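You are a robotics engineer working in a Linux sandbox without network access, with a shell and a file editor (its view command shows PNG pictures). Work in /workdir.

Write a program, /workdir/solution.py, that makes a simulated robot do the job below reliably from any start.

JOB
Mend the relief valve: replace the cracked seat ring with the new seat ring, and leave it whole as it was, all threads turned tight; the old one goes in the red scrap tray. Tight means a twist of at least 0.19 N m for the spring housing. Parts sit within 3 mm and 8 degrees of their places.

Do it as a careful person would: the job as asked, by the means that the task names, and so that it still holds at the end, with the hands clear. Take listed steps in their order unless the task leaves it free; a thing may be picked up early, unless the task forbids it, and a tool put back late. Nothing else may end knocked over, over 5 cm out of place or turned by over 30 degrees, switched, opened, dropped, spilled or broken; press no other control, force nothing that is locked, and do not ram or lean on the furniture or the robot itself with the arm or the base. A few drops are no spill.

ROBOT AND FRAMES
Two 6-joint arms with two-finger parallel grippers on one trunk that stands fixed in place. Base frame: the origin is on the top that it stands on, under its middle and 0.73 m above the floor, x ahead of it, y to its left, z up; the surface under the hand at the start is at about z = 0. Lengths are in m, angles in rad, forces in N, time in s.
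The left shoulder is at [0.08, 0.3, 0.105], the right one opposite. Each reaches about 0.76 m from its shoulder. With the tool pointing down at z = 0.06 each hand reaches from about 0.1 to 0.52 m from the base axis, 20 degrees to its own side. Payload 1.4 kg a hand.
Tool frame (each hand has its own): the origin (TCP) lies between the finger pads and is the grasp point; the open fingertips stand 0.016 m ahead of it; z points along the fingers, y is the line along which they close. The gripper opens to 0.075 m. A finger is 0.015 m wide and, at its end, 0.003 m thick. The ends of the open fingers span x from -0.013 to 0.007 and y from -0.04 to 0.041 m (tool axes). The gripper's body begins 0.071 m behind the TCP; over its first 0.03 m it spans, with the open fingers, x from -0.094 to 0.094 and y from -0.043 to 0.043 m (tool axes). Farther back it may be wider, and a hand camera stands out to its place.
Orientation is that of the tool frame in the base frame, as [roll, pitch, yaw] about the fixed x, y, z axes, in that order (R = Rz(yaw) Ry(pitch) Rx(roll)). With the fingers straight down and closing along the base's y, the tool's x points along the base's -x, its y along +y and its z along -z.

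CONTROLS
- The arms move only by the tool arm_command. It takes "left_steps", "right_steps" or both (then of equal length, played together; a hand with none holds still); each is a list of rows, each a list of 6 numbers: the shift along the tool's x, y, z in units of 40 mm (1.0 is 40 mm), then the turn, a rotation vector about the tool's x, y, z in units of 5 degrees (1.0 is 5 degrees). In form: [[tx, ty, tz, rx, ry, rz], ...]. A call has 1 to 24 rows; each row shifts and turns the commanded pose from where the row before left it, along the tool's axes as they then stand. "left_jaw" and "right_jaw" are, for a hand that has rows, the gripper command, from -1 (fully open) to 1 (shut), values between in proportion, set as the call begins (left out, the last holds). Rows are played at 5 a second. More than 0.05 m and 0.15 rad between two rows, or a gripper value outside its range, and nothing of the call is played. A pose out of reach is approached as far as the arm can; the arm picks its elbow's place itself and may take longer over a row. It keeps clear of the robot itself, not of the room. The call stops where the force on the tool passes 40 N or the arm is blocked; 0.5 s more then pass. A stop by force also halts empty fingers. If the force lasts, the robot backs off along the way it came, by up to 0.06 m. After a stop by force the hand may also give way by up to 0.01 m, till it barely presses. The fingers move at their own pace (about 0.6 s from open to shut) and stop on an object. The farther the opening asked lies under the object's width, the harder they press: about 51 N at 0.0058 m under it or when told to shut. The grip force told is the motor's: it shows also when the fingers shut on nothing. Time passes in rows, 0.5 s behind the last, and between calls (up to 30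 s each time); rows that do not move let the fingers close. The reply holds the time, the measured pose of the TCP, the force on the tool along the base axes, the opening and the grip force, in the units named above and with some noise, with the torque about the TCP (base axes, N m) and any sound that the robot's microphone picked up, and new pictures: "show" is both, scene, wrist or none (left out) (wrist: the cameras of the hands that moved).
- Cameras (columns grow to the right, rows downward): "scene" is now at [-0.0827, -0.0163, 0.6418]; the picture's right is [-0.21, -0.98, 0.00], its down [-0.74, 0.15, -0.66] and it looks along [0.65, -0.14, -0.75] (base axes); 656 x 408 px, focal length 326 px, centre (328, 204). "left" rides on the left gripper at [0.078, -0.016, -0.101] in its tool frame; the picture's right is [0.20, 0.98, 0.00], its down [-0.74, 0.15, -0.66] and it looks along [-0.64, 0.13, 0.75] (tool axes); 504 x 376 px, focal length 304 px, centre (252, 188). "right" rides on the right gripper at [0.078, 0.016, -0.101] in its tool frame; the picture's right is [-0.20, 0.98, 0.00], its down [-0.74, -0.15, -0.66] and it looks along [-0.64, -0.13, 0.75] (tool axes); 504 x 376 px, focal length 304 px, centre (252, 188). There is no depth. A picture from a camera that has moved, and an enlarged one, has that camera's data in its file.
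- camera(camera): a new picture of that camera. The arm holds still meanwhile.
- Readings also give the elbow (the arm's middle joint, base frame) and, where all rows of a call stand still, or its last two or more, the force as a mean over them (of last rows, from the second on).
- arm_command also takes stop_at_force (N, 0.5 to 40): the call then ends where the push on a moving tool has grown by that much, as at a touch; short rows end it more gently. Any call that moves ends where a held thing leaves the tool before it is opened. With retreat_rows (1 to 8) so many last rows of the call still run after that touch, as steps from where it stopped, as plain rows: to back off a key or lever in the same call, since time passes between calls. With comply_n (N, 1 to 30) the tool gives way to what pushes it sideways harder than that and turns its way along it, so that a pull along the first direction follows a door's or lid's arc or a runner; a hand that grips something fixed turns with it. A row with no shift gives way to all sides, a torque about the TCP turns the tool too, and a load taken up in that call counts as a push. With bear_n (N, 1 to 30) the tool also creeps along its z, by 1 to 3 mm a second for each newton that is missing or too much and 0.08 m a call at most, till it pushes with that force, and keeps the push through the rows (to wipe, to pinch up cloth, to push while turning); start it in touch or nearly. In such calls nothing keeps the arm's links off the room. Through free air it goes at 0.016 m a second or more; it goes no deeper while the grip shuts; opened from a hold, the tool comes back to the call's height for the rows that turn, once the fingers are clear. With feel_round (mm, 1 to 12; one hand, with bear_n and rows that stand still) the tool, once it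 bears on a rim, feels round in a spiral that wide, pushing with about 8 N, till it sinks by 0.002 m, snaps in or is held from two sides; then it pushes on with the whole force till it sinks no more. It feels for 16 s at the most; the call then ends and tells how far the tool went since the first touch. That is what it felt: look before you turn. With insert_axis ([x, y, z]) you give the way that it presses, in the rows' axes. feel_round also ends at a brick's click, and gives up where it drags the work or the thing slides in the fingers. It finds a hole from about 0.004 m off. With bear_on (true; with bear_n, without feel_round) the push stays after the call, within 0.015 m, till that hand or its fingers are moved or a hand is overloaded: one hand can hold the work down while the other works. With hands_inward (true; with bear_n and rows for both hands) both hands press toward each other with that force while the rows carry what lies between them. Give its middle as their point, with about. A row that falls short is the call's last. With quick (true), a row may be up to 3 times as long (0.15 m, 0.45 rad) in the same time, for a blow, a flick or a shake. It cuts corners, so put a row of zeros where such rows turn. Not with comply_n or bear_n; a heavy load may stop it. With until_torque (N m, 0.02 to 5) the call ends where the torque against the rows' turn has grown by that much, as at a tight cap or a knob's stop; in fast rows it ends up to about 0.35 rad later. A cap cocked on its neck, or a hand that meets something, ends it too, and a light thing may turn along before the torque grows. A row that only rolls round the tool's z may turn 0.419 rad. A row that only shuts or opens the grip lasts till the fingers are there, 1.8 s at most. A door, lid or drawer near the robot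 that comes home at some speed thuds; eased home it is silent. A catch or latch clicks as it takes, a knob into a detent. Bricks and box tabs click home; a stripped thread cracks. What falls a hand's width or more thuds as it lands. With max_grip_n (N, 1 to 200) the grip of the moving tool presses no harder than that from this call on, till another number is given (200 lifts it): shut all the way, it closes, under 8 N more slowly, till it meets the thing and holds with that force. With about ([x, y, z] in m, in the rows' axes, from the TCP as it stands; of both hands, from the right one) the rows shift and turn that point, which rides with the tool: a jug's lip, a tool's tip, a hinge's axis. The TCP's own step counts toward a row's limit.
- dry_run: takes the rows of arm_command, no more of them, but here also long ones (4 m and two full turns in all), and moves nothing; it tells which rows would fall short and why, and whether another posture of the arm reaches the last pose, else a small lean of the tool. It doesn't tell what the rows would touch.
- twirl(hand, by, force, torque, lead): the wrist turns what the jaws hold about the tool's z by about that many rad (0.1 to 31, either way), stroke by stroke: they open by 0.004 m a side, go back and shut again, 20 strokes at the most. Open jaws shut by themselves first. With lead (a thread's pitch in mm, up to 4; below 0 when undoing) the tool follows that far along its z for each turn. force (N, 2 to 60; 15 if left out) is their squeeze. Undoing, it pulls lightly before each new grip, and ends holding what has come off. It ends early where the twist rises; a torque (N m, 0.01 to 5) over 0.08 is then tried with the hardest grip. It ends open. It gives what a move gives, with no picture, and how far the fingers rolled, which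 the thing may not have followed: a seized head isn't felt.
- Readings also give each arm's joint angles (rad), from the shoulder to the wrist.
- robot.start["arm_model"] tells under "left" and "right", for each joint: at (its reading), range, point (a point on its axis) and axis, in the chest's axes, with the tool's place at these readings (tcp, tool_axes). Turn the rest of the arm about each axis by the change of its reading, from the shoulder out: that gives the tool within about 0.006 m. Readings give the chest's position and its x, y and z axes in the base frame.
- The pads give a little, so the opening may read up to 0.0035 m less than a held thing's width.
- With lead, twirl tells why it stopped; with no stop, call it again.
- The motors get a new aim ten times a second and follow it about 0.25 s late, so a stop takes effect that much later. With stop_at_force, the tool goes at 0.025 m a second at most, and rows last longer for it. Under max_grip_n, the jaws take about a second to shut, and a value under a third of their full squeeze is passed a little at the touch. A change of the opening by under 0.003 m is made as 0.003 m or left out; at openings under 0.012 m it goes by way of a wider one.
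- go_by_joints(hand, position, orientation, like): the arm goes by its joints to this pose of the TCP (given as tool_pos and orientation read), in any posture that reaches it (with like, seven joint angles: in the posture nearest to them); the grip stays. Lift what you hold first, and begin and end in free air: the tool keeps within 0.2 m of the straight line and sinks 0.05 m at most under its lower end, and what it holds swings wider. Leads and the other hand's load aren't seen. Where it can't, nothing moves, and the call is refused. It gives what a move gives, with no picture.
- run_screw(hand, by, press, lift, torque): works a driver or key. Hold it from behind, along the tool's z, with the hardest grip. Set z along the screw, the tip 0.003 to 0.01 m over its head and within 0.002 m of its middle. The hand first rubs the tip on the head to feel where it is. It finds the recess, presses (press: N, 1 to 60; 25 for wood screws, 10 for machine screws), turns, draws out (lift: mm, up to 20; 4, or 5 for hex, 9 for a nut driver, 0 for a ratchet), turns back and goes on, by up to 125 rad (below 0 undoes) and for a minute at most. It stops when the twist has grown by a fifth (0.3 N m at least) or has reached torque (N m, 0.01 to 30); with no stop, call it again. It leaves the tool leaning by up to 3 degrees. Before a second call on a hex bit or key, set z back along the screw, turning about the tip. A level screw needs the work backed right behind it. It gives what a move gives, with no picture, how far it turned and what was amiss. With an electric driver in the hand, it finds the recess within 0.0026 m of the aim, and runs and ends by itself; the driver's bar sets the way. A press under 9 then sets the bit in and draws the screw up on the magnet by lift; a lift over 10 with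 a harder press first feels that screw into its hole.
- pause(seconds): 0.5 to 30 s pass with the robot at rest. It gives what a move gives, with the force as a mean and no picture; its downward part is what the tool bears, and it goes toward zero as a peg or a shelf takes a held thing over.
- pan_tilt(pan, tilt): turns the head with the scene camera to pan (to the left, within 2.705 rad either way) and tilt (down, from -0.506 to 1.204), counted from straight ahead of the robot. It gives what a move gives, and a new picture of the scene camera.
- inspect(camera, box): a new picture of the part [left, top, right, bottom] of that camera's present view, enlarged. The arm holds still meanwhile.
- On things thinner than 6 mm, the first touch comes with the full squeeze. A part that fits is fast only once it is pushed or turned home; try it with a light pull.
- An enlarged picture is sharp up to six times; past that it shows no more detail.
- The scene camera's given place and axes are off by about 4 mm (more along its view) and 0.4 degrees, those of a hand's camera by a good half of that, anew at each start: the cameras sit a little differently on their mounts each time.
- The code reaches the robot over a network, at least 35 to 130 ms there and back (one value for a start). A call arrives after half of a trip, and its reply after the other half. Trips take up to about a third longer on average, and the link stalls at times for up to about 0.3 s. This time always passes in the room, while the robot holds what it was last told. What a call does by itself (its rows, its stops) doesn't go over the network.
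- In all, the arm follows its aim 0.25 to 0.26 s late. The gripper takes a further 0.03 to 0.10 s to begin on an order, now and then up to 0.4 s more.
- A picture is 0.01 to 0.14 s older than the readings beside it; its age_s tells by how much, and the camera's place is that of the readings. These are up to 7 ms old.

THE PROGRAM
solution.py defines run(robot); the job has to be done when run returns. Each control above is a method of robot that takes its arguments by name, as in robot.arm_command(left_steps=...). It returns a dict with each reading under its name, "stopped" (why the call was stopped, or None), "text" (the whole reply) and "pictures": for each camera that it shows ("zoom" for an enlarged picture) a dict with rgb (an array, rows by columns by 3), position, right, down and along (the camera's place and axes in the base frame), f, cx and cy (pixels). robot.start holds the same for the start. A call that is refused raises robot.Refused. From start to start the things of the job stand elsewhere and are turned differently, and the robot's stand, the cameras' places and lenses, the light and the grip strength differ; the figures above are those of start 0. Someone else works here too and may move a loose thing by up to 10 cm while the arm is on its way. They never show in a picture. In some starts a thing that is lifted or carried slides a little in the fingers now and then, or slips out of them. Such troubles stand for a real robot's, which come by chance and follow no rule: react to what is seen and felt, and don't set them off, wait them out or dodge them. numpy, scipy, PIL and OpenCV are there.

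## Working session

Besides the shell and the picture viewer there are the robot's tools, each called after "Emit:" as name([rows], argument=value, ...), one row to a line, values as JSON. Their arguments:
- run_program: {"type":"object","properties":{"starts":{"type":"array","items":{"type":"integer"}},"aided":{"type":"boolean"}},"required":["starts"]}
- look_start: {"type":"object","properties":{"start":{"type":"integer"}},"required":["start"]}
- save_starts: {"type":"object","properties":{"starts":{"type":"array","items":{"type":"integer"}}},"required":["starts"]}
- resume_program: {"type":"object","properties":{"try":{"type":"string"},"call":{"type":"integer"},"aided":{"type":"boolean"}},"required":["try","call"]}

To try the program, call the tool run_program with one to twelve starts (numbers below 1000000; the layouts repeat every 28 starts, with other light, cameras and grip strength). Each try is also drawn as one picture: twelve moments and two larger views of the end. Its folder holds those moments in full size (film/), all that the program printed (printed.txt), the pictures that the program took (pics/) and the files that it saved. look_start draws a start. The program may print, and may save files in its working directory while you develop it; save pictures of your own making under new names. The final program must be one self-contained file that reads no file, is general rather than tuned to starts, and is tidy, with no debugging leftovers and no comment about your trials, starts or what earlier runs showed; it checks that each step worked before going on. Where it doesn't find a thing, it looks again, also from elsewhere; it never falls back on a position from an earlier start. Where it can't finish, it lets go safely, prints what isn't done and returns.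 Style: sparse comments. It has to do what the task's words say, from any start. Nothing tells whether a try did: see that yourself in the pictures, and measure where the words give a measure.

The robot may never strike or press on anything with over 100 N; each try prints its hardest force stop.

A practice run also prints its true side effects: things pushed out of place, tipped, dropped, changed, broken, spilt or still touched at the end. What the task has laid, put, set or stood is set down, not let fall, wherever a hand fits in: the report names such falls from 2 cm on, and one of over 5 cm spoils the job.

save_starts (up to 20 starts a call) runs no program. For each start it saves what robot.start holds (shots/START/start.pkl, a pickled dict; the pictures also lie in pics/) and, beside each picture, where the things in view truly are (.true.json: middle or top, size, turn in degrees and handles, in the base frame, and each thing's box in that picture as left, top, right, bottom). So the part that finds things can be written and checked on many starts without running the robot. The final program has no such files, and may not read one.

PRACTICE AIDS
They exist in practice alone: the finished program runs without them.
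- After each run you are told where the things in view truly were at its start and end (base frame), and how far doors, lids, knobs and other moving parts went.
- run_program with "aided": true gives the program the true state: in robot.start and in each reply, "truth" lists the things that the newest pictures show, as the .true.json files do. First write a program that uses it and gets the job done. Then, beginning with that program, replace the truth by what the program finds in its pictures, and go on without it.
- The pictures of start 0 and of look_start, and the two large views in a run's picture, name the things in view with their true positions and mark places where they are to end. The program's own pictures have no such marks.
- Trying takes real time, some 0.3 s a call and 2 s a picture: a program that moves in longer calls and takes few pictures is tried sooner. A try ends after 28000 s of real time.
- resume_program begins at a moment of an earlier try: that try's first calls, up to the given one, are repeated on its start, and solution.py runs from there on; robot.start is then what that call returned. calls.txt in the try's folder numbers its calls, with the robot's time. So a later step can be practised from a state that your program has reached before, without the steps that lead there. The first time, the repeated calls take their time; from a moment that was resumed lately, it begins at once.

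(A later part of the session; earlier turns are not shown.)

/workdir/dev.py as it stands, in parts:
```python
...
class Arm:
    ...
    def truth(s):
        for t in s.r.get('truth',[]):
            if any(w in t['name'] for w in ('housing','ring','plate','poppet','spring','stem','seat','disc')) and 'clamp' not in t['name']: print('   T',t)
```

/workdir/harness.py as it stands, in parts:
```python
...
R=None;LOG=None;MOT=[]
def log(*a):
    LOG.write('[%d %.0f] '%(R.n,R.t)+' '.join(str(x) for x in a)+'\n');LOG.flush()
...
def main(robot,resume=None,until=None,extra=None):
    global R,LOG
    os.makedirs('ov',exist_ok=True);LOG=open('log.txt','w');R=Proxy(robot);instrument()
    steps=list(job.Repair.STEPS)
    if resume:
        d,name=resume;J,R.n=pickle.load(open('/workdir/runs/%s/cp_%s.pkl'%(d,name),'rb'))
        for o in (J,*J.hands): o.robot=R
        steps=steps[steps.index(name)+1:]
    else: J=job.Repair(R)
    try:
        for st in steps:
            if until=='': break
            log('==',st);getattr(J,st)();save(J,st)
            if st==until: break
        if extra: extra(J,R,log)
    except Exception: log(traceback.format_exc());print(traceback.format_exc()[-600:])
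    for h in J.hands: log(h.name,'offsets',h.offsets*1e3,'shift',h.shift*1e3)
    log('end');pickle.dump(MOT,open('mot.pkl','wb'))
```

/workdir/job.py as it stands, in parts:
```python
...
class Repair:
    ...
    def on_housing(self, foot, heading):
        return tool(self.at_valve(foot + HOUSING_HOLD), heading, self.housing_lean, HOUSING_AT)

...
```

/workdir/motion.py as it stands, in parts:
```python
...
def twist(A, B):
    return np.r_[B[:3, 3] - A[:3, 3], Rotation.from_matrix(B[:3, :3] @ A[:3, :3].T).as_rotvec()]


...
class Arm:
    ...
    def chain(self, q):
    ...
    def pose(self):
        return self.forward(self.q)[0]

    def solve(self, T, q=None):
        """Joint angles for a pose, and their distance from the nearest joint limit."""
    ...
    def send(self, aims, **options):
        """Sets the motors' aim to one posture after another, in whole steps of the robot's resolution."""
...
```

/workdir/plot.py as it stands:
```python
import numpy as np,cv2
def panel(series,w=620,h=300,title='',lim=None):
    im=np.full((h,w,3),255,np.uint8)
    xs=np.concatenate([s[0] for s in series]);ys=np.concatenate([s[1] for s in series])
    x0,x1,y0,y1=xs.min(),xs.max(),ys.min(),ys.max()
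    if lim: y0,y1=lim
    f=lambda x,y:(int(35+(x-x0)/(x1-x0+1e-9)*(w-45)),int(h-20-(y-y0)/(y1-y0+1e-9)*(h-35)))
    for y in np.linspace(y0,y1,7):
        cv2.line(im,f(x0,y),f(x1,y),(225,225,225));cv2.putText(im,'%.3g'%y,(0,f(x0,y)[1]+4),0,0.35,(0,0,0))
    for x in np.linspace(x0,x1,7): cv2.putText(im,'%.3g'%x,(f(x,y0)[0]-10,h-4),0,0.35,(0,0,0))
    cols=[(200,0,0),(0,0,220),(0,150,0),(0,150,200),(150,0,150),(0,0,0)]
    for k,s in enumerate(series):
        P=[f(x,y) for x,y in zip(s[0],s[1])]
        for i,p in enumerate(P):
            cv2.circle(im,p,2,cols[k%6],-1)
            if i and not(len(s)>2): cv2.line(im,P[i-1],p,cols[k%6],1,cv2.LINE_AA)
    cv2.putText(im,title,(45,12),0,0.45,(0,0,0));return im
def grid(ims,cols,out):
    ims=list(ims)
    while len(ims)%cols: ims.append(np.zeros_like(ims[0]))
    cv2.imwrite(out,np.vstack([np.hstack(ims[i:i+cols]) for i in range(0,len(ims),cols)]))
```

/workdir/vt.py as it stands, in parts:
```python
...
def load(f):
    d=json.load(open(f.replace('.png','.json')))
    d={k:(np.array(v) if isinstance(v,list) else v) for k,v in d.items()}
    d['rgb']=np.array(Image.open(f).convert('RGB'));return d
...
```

```bash
cd /workdir; cat runs/032_start5/log.txt | cut -c1-220 | tail -42
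```

```text
[259 445] turned True head -0.510 M [-0.07, 0.16, 0.11] lag [-2.15  2.02 -1.59 -8.79 11.89 -8.18] op 43.5 7.5
[263 462] turned True head -0.513 M [0.16, 0.04, 0.12] lag [-2.11  1.84 -0.98 -8.92  5.84 -5.04] op 43.5 7.9
[267 479] turned True head -0.515 M [0.07, 0.12, 0.13] lag [-1.07  1.4  -0.65 -8.33  5.74 -2.89] op 43.5 7.5
[271 495] turned True head -0.515 M [0.05, 0.09, 0.12] lag [ -1.71   1.51  -0.74 -10.65   2.51  -2.73] op 43.5 7.7
[275 511]   STOP arm_command stopped in row 14 (right hand): the torque grew by the amount asked; the commanded pose is now the measured one
[275 511] turned False head 0.426 M [-0.03, 0.0, -0.08] lag [0. 0. 0. 0. 0. 0.] op 43.5 8.1
[276 511] (array([330., -20.,  97.]), 40.0, 0)
[281 518] grip head 1.290 M [-0.13, -0.03, -0.03] lag [-0.98  0.5  -0.22  0.79  5.9  -5.53] op 44.6 31.1
[282 518] (array([330., -20.,  97.]), 40.0, 0)
[283 519] k1 aim 1.269 head 1.293 M [-0.02, 0.05, 0.11] lag [ -0.3   -0.43   0.04  -1.99   5.55 -24.48] op 44.6 32.2
[284 519] (array([330., -20.,  97.]), 40.0, 0)
[285 520] k2 aim 1.254 head 1.291 M [0.0, 0.07, 0.26] lag [ -0.22  -0.61   0.03  -2.53   4.55 -37.69] op 44.6 32.3
[286 520] (array([330., -20.,  97.]), 40.0, 0)
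[287 521] k3 aim 1.239 head 1.283 M [-0.03, -0.06, 0.31] lag [ -0.33  -0.47   0.08  -0.6    4.82 -45.12] op 44.6 31.5
[288 521] (array([330., -20.,  97.]), 40.0, 0)
[289 522] k4 aim 1.224 head 1.269 M [0.06, -0.07, 0.4] lag [ -0.18  -0.56  -0.01   0.89   3.31 -45.86] op 44.6 31.9
[290 522] (array([330., -20.,  97.]), 39.0, 0)
[291 522] k5 aim 1.209 head 1.255 M [-0.05, 0.01, 0.37] lag [ -0.3   -0.49   0.03   1.23   3.07 -46.65] op 44.6 31.9
[292 522] (array([330., -20.,  97.]), 38.0, 0)
[293 523] k6 aim 1.194 head 1.246 M [-0.1, -0.08, 0.35] lag [ -0.27  -0.51  -0.01   0.28   1.4  -53.11] op 44.6 31.8
[294 523] (array([330., -20.,  97.]), 37.0, 0)
[295 524] k7 aim 1.179 head 1.231 M [-0.07, 0.13, 0.41] lag [ -0.38  -0.51  -0.06   0.39   2.16 -52.45] op 44.6 31.9
[296 524] (array([330., -20.,  97.]), 37.0, 0)
[297 525] k8 aim 1.164 head 1.216 M [-0.15, -0.01, 0.47] lag [ -0.47  -0.42  -0.23   0.08   1.11 -52.44] op 44.6 31.8
[298 525] (array([330., -20.,  97.]), 36.0, 0)
[299 526] k9 aim 1.149 head 1.199 M [0.02, 0.1, 0.49] lag [ -0.34  -0.5    0.13   4.32   1.31 -51.33] op 44.6 31.5
[300 526] (array([330., -20.,  97.]), 35.0, 0)
[301 527] k10 aim 1.134 head 1.191 M [-0.14, -0.05, 0.37] lag [ -0.58  -0.27   0.1    1.13   0.14 -57.93] op 44.6 31.3
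[302 527] (array([330., -20.,  97.]), 34.0, 0)
[303 528] k11 aim 1.119 head 1.171 M [-0.15, 0.02, 0.4] lag [ -0.99   0.34  -0.16   0.39  -1.04 -52.11] op 44.6 31.3
[304 528] (array([330., -20.,  97.]), 33.0, 0)
[305 529] k12 aim 1.104 head 1.158 M [-0.12, -0.06, 0.43] lag [ -0.49  -0.18  -0.02   2.58  -1.48 -54.38] op 44.6 32.3
[306 529] (array([330., -20.,  97.]), 33.0, 0)
[307 530] k13 aim 1.089 head 1.146 M [-0.13, -0.02, 0.42] lag [ -0.65   0.05  -0.08   2.04  -2.37 -57.22] op 44.6 31.7
[308 530] (array([330., -20.,  97.]), 32.0, 0)
[309 530] k14 aim 1.074 head 1.130 M [-0.11, 0.11, 0.4] lag [ -0.4   -0.35   0.18   0.73  -2.56 -56.31] op 44.6 32.1
[310 530] (array([330., -20.,  97.]), 31.0, 0)
[311 531] k15 aim 1.059 head 1.113 M [-0.16, -0.03, 0.47] lag [ -0.66  -0.15   0.25   0.12  -2.94 -54.41] op 44.6 31.6
[312 531] (array([330., -20.,  97.]), 30.0, 0)
[312 531] left offsets [  4.65   5.41   0.4  -26.08  14.73 -43.49] shift [-1.59 -4.28 -0.59]
[312 531] right offsets [ -5.62  -1.43   0.16 -56.14 -21.25 -40.01] shift [-7.27 -6.51  0.19]
[312 531] end
```

```bash
cd /workdir; cat > solution.py <<'EOF'
import sys
sys.path.insert(0,'/workdir')
import harness,numpy as np
from job import *
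def extra(J,R,log):
    hand=J.main;low,high=J.sweep
    def tr():
        R.camera(camera='scene')
        t=[v for k,v in R.truth.items() if 'housing' in k][0]
        return np.array(t['centre'])*1e3,t.get('yaw'),t.get('tilt')
    def state(tag):
        r=hand.reply
        log(tag,'head %.3f'%J.heading,'M',r[hand.name+'_moment'],'lag',twist(hand.chain(hand.q)[0],hand.aim)*1e3,'op %.1f'%(hand.opening*1e3),r[hand.name+'_grip_force'],tr()[1:])
    h0=J.lift_heading+0.5
    q=hand.q
    for k in range(1,30):
        T=J.on_housing(J.foot,h0-0.06*k)
        q,_=hand.solve(T,q)
        hand.send([q])
        axis=hand.pose[:3,1];J.heading=np.arctan2(-axis[0],axis[1])
        state('k%d aim %.3f'%(k,h0-0.06*k))
        if abs(hand.reply[hand.name+'_moment'][2])>1.3: break
def run(robot): harness.main(robot,resume=('032_start5','snug'),until='',extra=extra)
EOF
sed -i 's/steps=steps\[steps.index(name)+1:\]/steps=steps[steps.index(name)+1:] if name in steps else []/' harness.py
```

```text
(no output)
```

Emit:
resume_program(try="032_start5", call=282, aided=true)

```text
start 5: the program ran to its end; ended at 550 s after 58 calls; force stops 0; side effects: rf bonnet is still touched; picture: runs/033_start5/film.png
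truly, at the start (base frame, m): new seat ring middle [0.251, -0.111, 0.006], turned 75.0 degrees; spring housing middle [0.33, -0.02, 0.097], turned -90.0 degrees; scrap top [0.317, -0.221, 0.004], turned -87.0 degrees; small parts board middle [0.34, 0.2, 0.015], turned -90.0 degrees; red scrap tray middle [0.317, -0.221, 0.018], turned -87.0 degrees; hex key set middle [0.54, 0.4, 0.014], turned -80.0 degrees; spring clamp middle [0.369, 0.5, 0.012], turned -20.0 degrees; ear defenders middle [0.42, -0.51, 0.041], turned -78.0 degrees; relief valve leaflet middle [0.549, 0.003, 0.133], turned -89.0 degrees
truly, at the end (base frame, m): spring housing middle [0.33, -0.02, 0.097], turned 29.0 degrees; cracked seat ring middle [0.315, -0.224, 0.01], turned -120.0 degrees; scrap top [0.317, -0.221, 0.004], turned -87.0 degrees; relief valve leaflet middle [0.549, 0.003, 0.133], turned -89.0 degrees; small parts board middle [0.34, 0.2, 0.015], turned -90.0 degrees; red scrap tray middle [0.317, -0.221, 0.018], turned -87.0 degrees; spring clamp middle [0.369, 0.5, 0.012], turned -20.0 degrees; hex key set middle [0.54, 0.4, 0.014], turned -80.0 degrees
```

```bash
cd /workdir; cat runs/033_start5/log.txt | cut -c1-220 | tail -42
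```

```text
[284 519] k1 aim 1.224 head 1.269 M [-0.05, -0.11, 0.28] lag [ -0.41  -0.39   0.07  -0.57   3.41 -46.15] op 44.6 31.6 (39.0, 0)
[286 520] k2 aim 1.164 head 1.217 M [-0.1, -0.03, 0.42] lag [ -0.5   -0.33   0.17   0.13   1.21 -53.53] op 44.6 31.5 (36.0, 0)
[288 521] k3 aim 1.104 head 1.158 M [-0.13, 0.02, 0.49] lag [ -0.77  -0.05  -0.01   0.28  -1.94 -55.1 ] op 44.6 31.7 (33.0, 0)
[290 522] k4 aim 1.044 head 1.099 M [-0.13, -0.06, 0.41] lag [ -0.5   -0.33   0.13  -0.94  -3.78 -55.22] op 44.6 31.7 (29.0, 0)
[292 522] k5 aim 0.984 head 1.051 M [0.03, 0.25, 0.59] lag [ -0.8   -0.78   0.1   -6.39  -1.25 -67.09] op 44.9 32.8 (29.0, 0)
[294 523] k6 aim 0.924 head 0.985 M [0.04, 0.25, 0.56] lag [ -1.02  -1.2    0.    -6.52  -3.92 -61.58] op 44.9 32.6 (29.0, 0)
[296 524] k7 aim 0.864 head 0.907 M [0.01, 0.28, 0.4] lag [ -1.92  -2.37   0.14  -9.09   2.59 -43.53] op 44.4 30.8 (29.0, 0)
[298 525] k8 aim 0.804 head 0.842 M [-0.02, 0.05, 0.23] lag [ -2.35  -2.31   0.11  -9.56   2.9  -38.2 ] op 43.9 28.7 (29.0, 0)
[300 526] k9 aim 0.744 head 0.773 M [0.08, 0.32, 0.26] lag [ -3.55  -3.12   0.09 -13.09   7.04 -29.64] op 43.2 29.1 (29.0, 0)
[302 527] k10 aim 0.684 head 0.750 M [0.22, 0.38, 0.79] lag [ -3.75  -3.17   0.17 -13.54   7.39 -66.59] op 43.2 28.9 (29.0, 0)
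[304 528] k11 aim 0.624 head 0.713 M [0.2, 0.04, 0.76] lag [ -3.59  -2.82   0.15 -10.74   7.76 -88.9 ] op 43.5 30.4 (29.0, 0)
[306 529] k12 aim 0.564 head 0.654 M [-0.01, 0.24, 0.95] lag [ -3.93  -2.64  -0.1   -9.53  12.62 -90.13] op 44.2 34.3 (29.0, 0)
[308 530] k13 aim 0.504 head 0.597 M [-0.02, 0.23, 0.9] lag [ -4.82  -3.24  -0.05 -14.68  17.02 -93.72] op 44.4 35.1 (29.0, 0)
[310 531] k14 aim 0.444 head 0.509 M [0.11, 0.2, 0.67] lag [ -6.53  -3.5   -0.15 -15.86  26.89 -65.48] op 44.4 31.5 (29.0, 0)
[312 532] k15 aim 0.384 head 0.416 M [0.03, -0.09, 0.28] lag [ -8.7   -3.78  -0.09 -21.98  33.6  -32.63] op 43.9 28.9 (29.0, 0)
[314 534] k16 aim 0.324 head 0.356 M [0.13, 0.05, 0.44] lag [-10.11  -3.48  -0.41 -24.72  40.84 -33.23] op 43.2 30.0 (29.0, 0)
[316 535] k17 aim 0.264 head 0.301 M [0.15, 0.0, 0.5] lag [-11.11  -3.38  -0.1  -20.41  41.91 -38.16] op 43.0 28.4 (29.0, 0)
[318 536] k18 aim 0.204 head 0.245 M [0.19, 0.09, 0.61] lag [-12.38  -3.47  -0.16 -18.82  44.53 -42.03] op 43.2 28.8 (29.0, 0)
[320 537] k19 aim 0.144 head 0.181 M [0.26, 0.0, 0.5] lag [-13.68  -3.03  -0.33 -17.92  50.57 -37.97] op 42.8 30.1 (29.0, 0)
[322 538] k20 aim 0.084 head 0.101 M [0.11, -0.1, 0.37] lag [-15.13  -2.5   -0.02 -13.16  53.39 -19.18] op 41.9 31.0 (29.0, 0)
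[324 539] k21 aim 0.024 head 0.022 M [0.32, -0.03, 0.24] lag [-16.88  -1.18  -0.56 -14.17  56.73   0.21] op 40.5 28.5 (29.0, 0)
[326 541] k22 aim -0.036 head -0.034 M [0.24, -0.02, 0.31] lag [-17.67  -0.15  -0.63 -13.2   61.74  -4.07] op 40.0 30.4 (29.0, 0)
[328 542] k23 aim -0.096 head -0.093 M [0.35, -0.02, 0.35] lag [-18.87   1.07  -0.53 -11.79  63.72  -5.14] op 39.1 30.7 (29.0, 0)
[330 543] k24 aim -0.156 head -0.146 M [0.32, 0.01, 0.4] lag [-19.67   2.2   -0.79  -6.06  66.22 -12.36] op 39.1 30.3 (29.0, 0)
[331 546]   STOP arm_command stopped in row 1 (right hand): the held thing left the tool; the commanded pose is now the measured one
[332 546] k25 aim -0.216 head -0.261 M [0.04, -0.11, -0.03] lag [0. 0. 0. 0. 0. 0.] op 0.0 41.5 (29.0, 0)
[334 547] k26 aim -0.276 head -0.312 M [0.09, 0.0, 0.1] lag [-27.56   6.21  -8.55   0.2  106.76  33.05] op 0.0 41.3 (29.0, 0)
[336 548] k27 aim -0.336 head -0.373 M [0.13, 0.03, 0.15] lag [-27.43   6.74  -8.58  -3.09 108.46  34.33] op 0.0 42.1 (29.0, 0)
[338 549] k28 aim -0.396 head -0.432 M [0.11, 0.04, 0.11] lag [-27.75   7.62  -8.81  -2.15 104.84  33.08] op 0.0 41.6 (29.0, 0)
[340 550] k29 aim -0.456 head -0.490 M [0.1, 0.05, 0.14] lag [-27.48   8.07  -9.07   0.38 102.08  31.32] op 0.0 41.9 (29.0, 0)
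[340 550] left offsets [  4.65   5.41   0.4  -26.08  14.73 -43.49] shift [-1.59 -4.28 -0.59]
[340 550] right offsets [ -5.62  -1.43   0.16 -56.14 -21.25 -40.01] shift [-7.27 -6.51  0.19]
[340 550] end
```

```bash
cd /workdir; grep -ah "tray seen\|^.*] tray \|] pick \|] place \|] take \|] park \|] watch " runs/02[6-9]*/log.txt runs/030*/log.txt | cut -c1-120; python - <<'EOF'
import glob,pickle,numpy as np
for d in sorted(glob.glob('runs/02[3-9]*')+glob.glob('runs/030*')):
    try: M=pickle.load(open(d+'/mot.pkl','rb'))
    except Exception: continue
    print(d[5:],' '.join('%.1f'%(m['op']*1e3) for m in M if m['free'] is None and m['op']<0.047 and abs(m['op']-0.04)>0.001))
EOF
```

```text
[24 28] pick [ 0.24 -0.04  0.  ] -0.3999999999999999 0.44999999999999996 3
[64 60] pick [ 0.24 -0.04  0.  ] -0.3999999999999999 0.44999999999999996 3
[106 92] pick [ 0.24 -0.04  0.  ] -0.3999999999999999 0.44999999999999996 3
[144 122] pick [ 0.24 -0.04  0.  ] -0.3999999999999999 0.44999999999999996 3
[182 152] pick [ 0.24 -0.03  0.  ] -0.3999999999999999 0.44999999999999996 3
[222 183] pick [ 0.24 -0.03  0.  ] -0.3999999999999999 0.44999999999999996 3
[260 212] pick [ 0.24 -0.03  0.  ] -0.3999999999999999 0.44999999999999996 3
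[24 31] pick [0.27 0.04 0.  ] 0.0 0.3 3
[61 62] pick [0.26 0.04 0.  ] 0.0 0.3 3
[99 94] pick [0.26 0.04 0.  ] 0.0 0.3 3
[137 125] pick [0.26 0.05 0.  ] 0.0 0.3 3
[175 157] pick [0.26 0.05 0.  ] 0.0 0.3 3
[213 188] pick [0.26 0.05 0.  ] 0.0 0.3 3
[251 220] pick [0.26 0.06 0.  ] 0.0 0.3 3
[24 30] pick [0.23 0.01 0.  ] -0.3999999999999999 0.3 3
[62 62] pick [0.23 0.01 0.  ] -0.3999999999999999 0.3 3
[99 93] pick [0.23 0.01 0.  ] -0.3999999999999999 0.3 3
[136 124] pick [0.23 0.01 0.  ] -0.3999999999999999 0.3 3
[174 156] pick [0.23 0.01 0.  ] -0.3999999999999999 0.3 3
[212 188] pick [0.23 0.01 0.  ] -0.3999999999999999 0.3 3
[249 219] pick [0.23 0.01 0.  ] -0.3999999999999999 0.3 3
[77 186] park [0.2  0.01 0.  ] 0.0
[86 198] take 0.0 0.6 3
[130 237] take 0.0 0.6 3
[165 271] take 0.0 0.6 3
[213 315] take 0.0 0.6 3
[85 186] park [0.36 0.04 0.  ] 0.0
[94 199] take 0.0 0.6 3
[183 277] take 0.0 0.6 3
[260 347] take 0.0 0.6 3
[289 382] take 0.0 0.6 3
[74 181] park [0.16 0.05 0.  ] 0.0
[83 195] take 0.0 0.6 3
[116 228] take 0.0 0.6 3
[81 187] park [ 0.19 -0.01  0.  ] 0.0
[90 200] take 0.0 0.6 3
[143 248] take 0.0 0.6 3
[177 282] take 0.0 0.6 3
[220 324] take 0.0 0.6 3
[85 185] park [0.36 0.04 0.  ] 0.0
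[94 198] take 0.0 0.6 3
[109 217] take 0.0 0.3 3
[120 230] tray [ 0.34 -0.14  0.  ] 0.0 0.44999999999999996 1.487555887794084
[122 235] tray seen [  4.8   -9.6    0.     0.     0.   174.53]
[132 247] pick [0.25 0.11 0.  ] 0.3999999999999999 0.3 3
[141 259] place 0.0 0.26613374200071077 3
[195 314] watch 0.0 0.55 3
[74 182] park [0.16 0.05 0.  ] 0.0
[83 196] take 0.0 0.6 3
[101 216] take 0.0 0.3 3
[114 231] tray [ 0.36 -0.23  0.  ] 0.0 0.3 1.494417061140701
[116 234] tray seen [-1.4 -1.2  0.   0.   0.   0. ]
[125 242] pick [ 0.24 -0.04  0.  ] -0.6000000000000001 0.3 3
[137 256] place 0.0 0.28076271678451464 3
[190 311] watch 0.0 0.55 3
[79 185] park [ 0.19 -0.01  0.  ] 0.0
[88 198] take 0.0 0.6 3
[105 217] take 0.0 0.3 3
[116 231] tray [ 0.32 -0.23  0.  ] 0.0 0.3 1.494417061140701
[118 234] tray seen [-1.33 -0.67  0.    0.    0.    0.  ]
[127 243] pick [ 0.26 -0.12  0.  ] 0.8000000000000004 0.3 2.5190145635006114
[136 256] place 0.0 0.27055383100907426 3
[197 314] watch 0.0 0.55 3
023_start0 44.4 43.5 44.7 44.4 43.8 44.7 44.4 43.5 44.7 44.7 43.5 43.2 27.0 23.8 0.0
023_start1 44.4 43.8 43.8 43.8 43.8 43.8 43.6 43.6 43.6 44.2 26.8 0.0
023_start2 44.9 44.5 44.1 43.3 44.1 44.1 44.5 44.9 44.9 44.5 43.3 43.7 26.9 28.9
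023_start6 44.5 43.7 43.7 44.1 44.1 43.7 44.1 44.1 44.1 44.1 44.1 44.5 44.5 27.0 23.9 0.0
028_start0 
028_start2 24.2 24.2 24.2 24.2 24.2 24.2 24.2
028_start3 24.4 24.1 24.1 24.1 24.4 24.1 24.1
028_start4 24.2 24.2 24.2 24.2 24.2 24.2 24.2
029_start0 44.4 43.5 44.7 44.4 43.5 44.7 44.4 43.5 44.7 44.4 43.5 43.5 27.0 27.0 27.0 27.3
029_start1 44.4 43.8 43.8 43.8 43.8 43.8 43.8 43.8 43.8 43.3 26.8 26.8 27.1 27.1
029_start2 44.9 44.5 44.1 43.3 44.1 44.1 44.5 44.5 44.9 44.9 44.5 44.5 26.9 33.1
029_start5 44.6 44.6 44.4 44.4 44.2 43.7 43.5 43.7 43.7 43.7 43.7 43.7 27.1 26.9 26.9 26.9
030_start1 44.4 43.6 44.0 44.0 43.8 43.8 43.8 43.8 43.8 43.6 27.1 24.0 24.2 43.6
030_start2 44.9 44.5 44.1 43.7 44.1 44.1 44.5 44.5 44.9 44.5 44.5 44.5 26.9 23.8 23.8 44.5
030_start5 44.6 44.6 44.4 44.4 44.2 43.5 43.5 43.7 43.7 43.7 43.7 43.5 26.9 23.7 23.7 43.5
```

```bash
cd /workdir; grep -a "STOP\|SOUND" runs/0[123]*/log.txt | cut -c1-170 | tail -40; cat vd.py; ls runs/030_start2/pics | sed -n '1,5p;$p'
```

```text
runs/023_start2/log.txt:[120 233]   SOUND heard: thud
runs/031_start5/log.txt:[282 515]   STOP arm_command stopped in row 14 (right hand): the torque grew by the amount asked; the commanded pose is now the measured one
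runs/032_start5/log.txt:[275 511]   STOP arm_command stopped in row 14 (right hand): the torque grew by the amount asked; the commanded pose is now the measured one
runs/033_start5/log.txt:[331 546]   STOP arm_command stopped in row 1 (right hand): the held thing left the tool; the commanded pose is now the measured one
import json,pickle,glob,time
from vision import *
import vision
from plot import grid
from PIL import Image
np.set_printoptions(precision=2,suppress=True,linewidth=170)
def loadv(f):
    d=json.load(open(f.replace('.png','.json')));d['rgb']=np.array(Image.open(f).convert('RGB'));return View(d)
def draw(v,items,s=2,txt='',crop=None):
    im=cv2.resize(v.rgb.astype(np.uint8)[:,:,::-1],None,fx=s,fy=s,interpolation=cv2.INTER_CUBIC)
    for k,it in enumerate(items):
        o=Outline(v,*it)
        for p in o.pixels: cv2.circle(im,tuple(np.rint(((p+0.5)*s-0.5)*16).astype(int)),12,[(255,0,255),(255,255,0),(0,255,0)][k%3],-1,cv2.LINE_AA,4)
    if crop is not None: im=im[crop[1]*s:crop[3]*s,crop[0]*s:crop[2]*s].copy()
    cv2.putText(im,txt,(3,14),0,.5,(0,255,255));return im
000_left.json
000_left.png
000_right.json
000_right.png
000_scene.json
319_zoom.png
```

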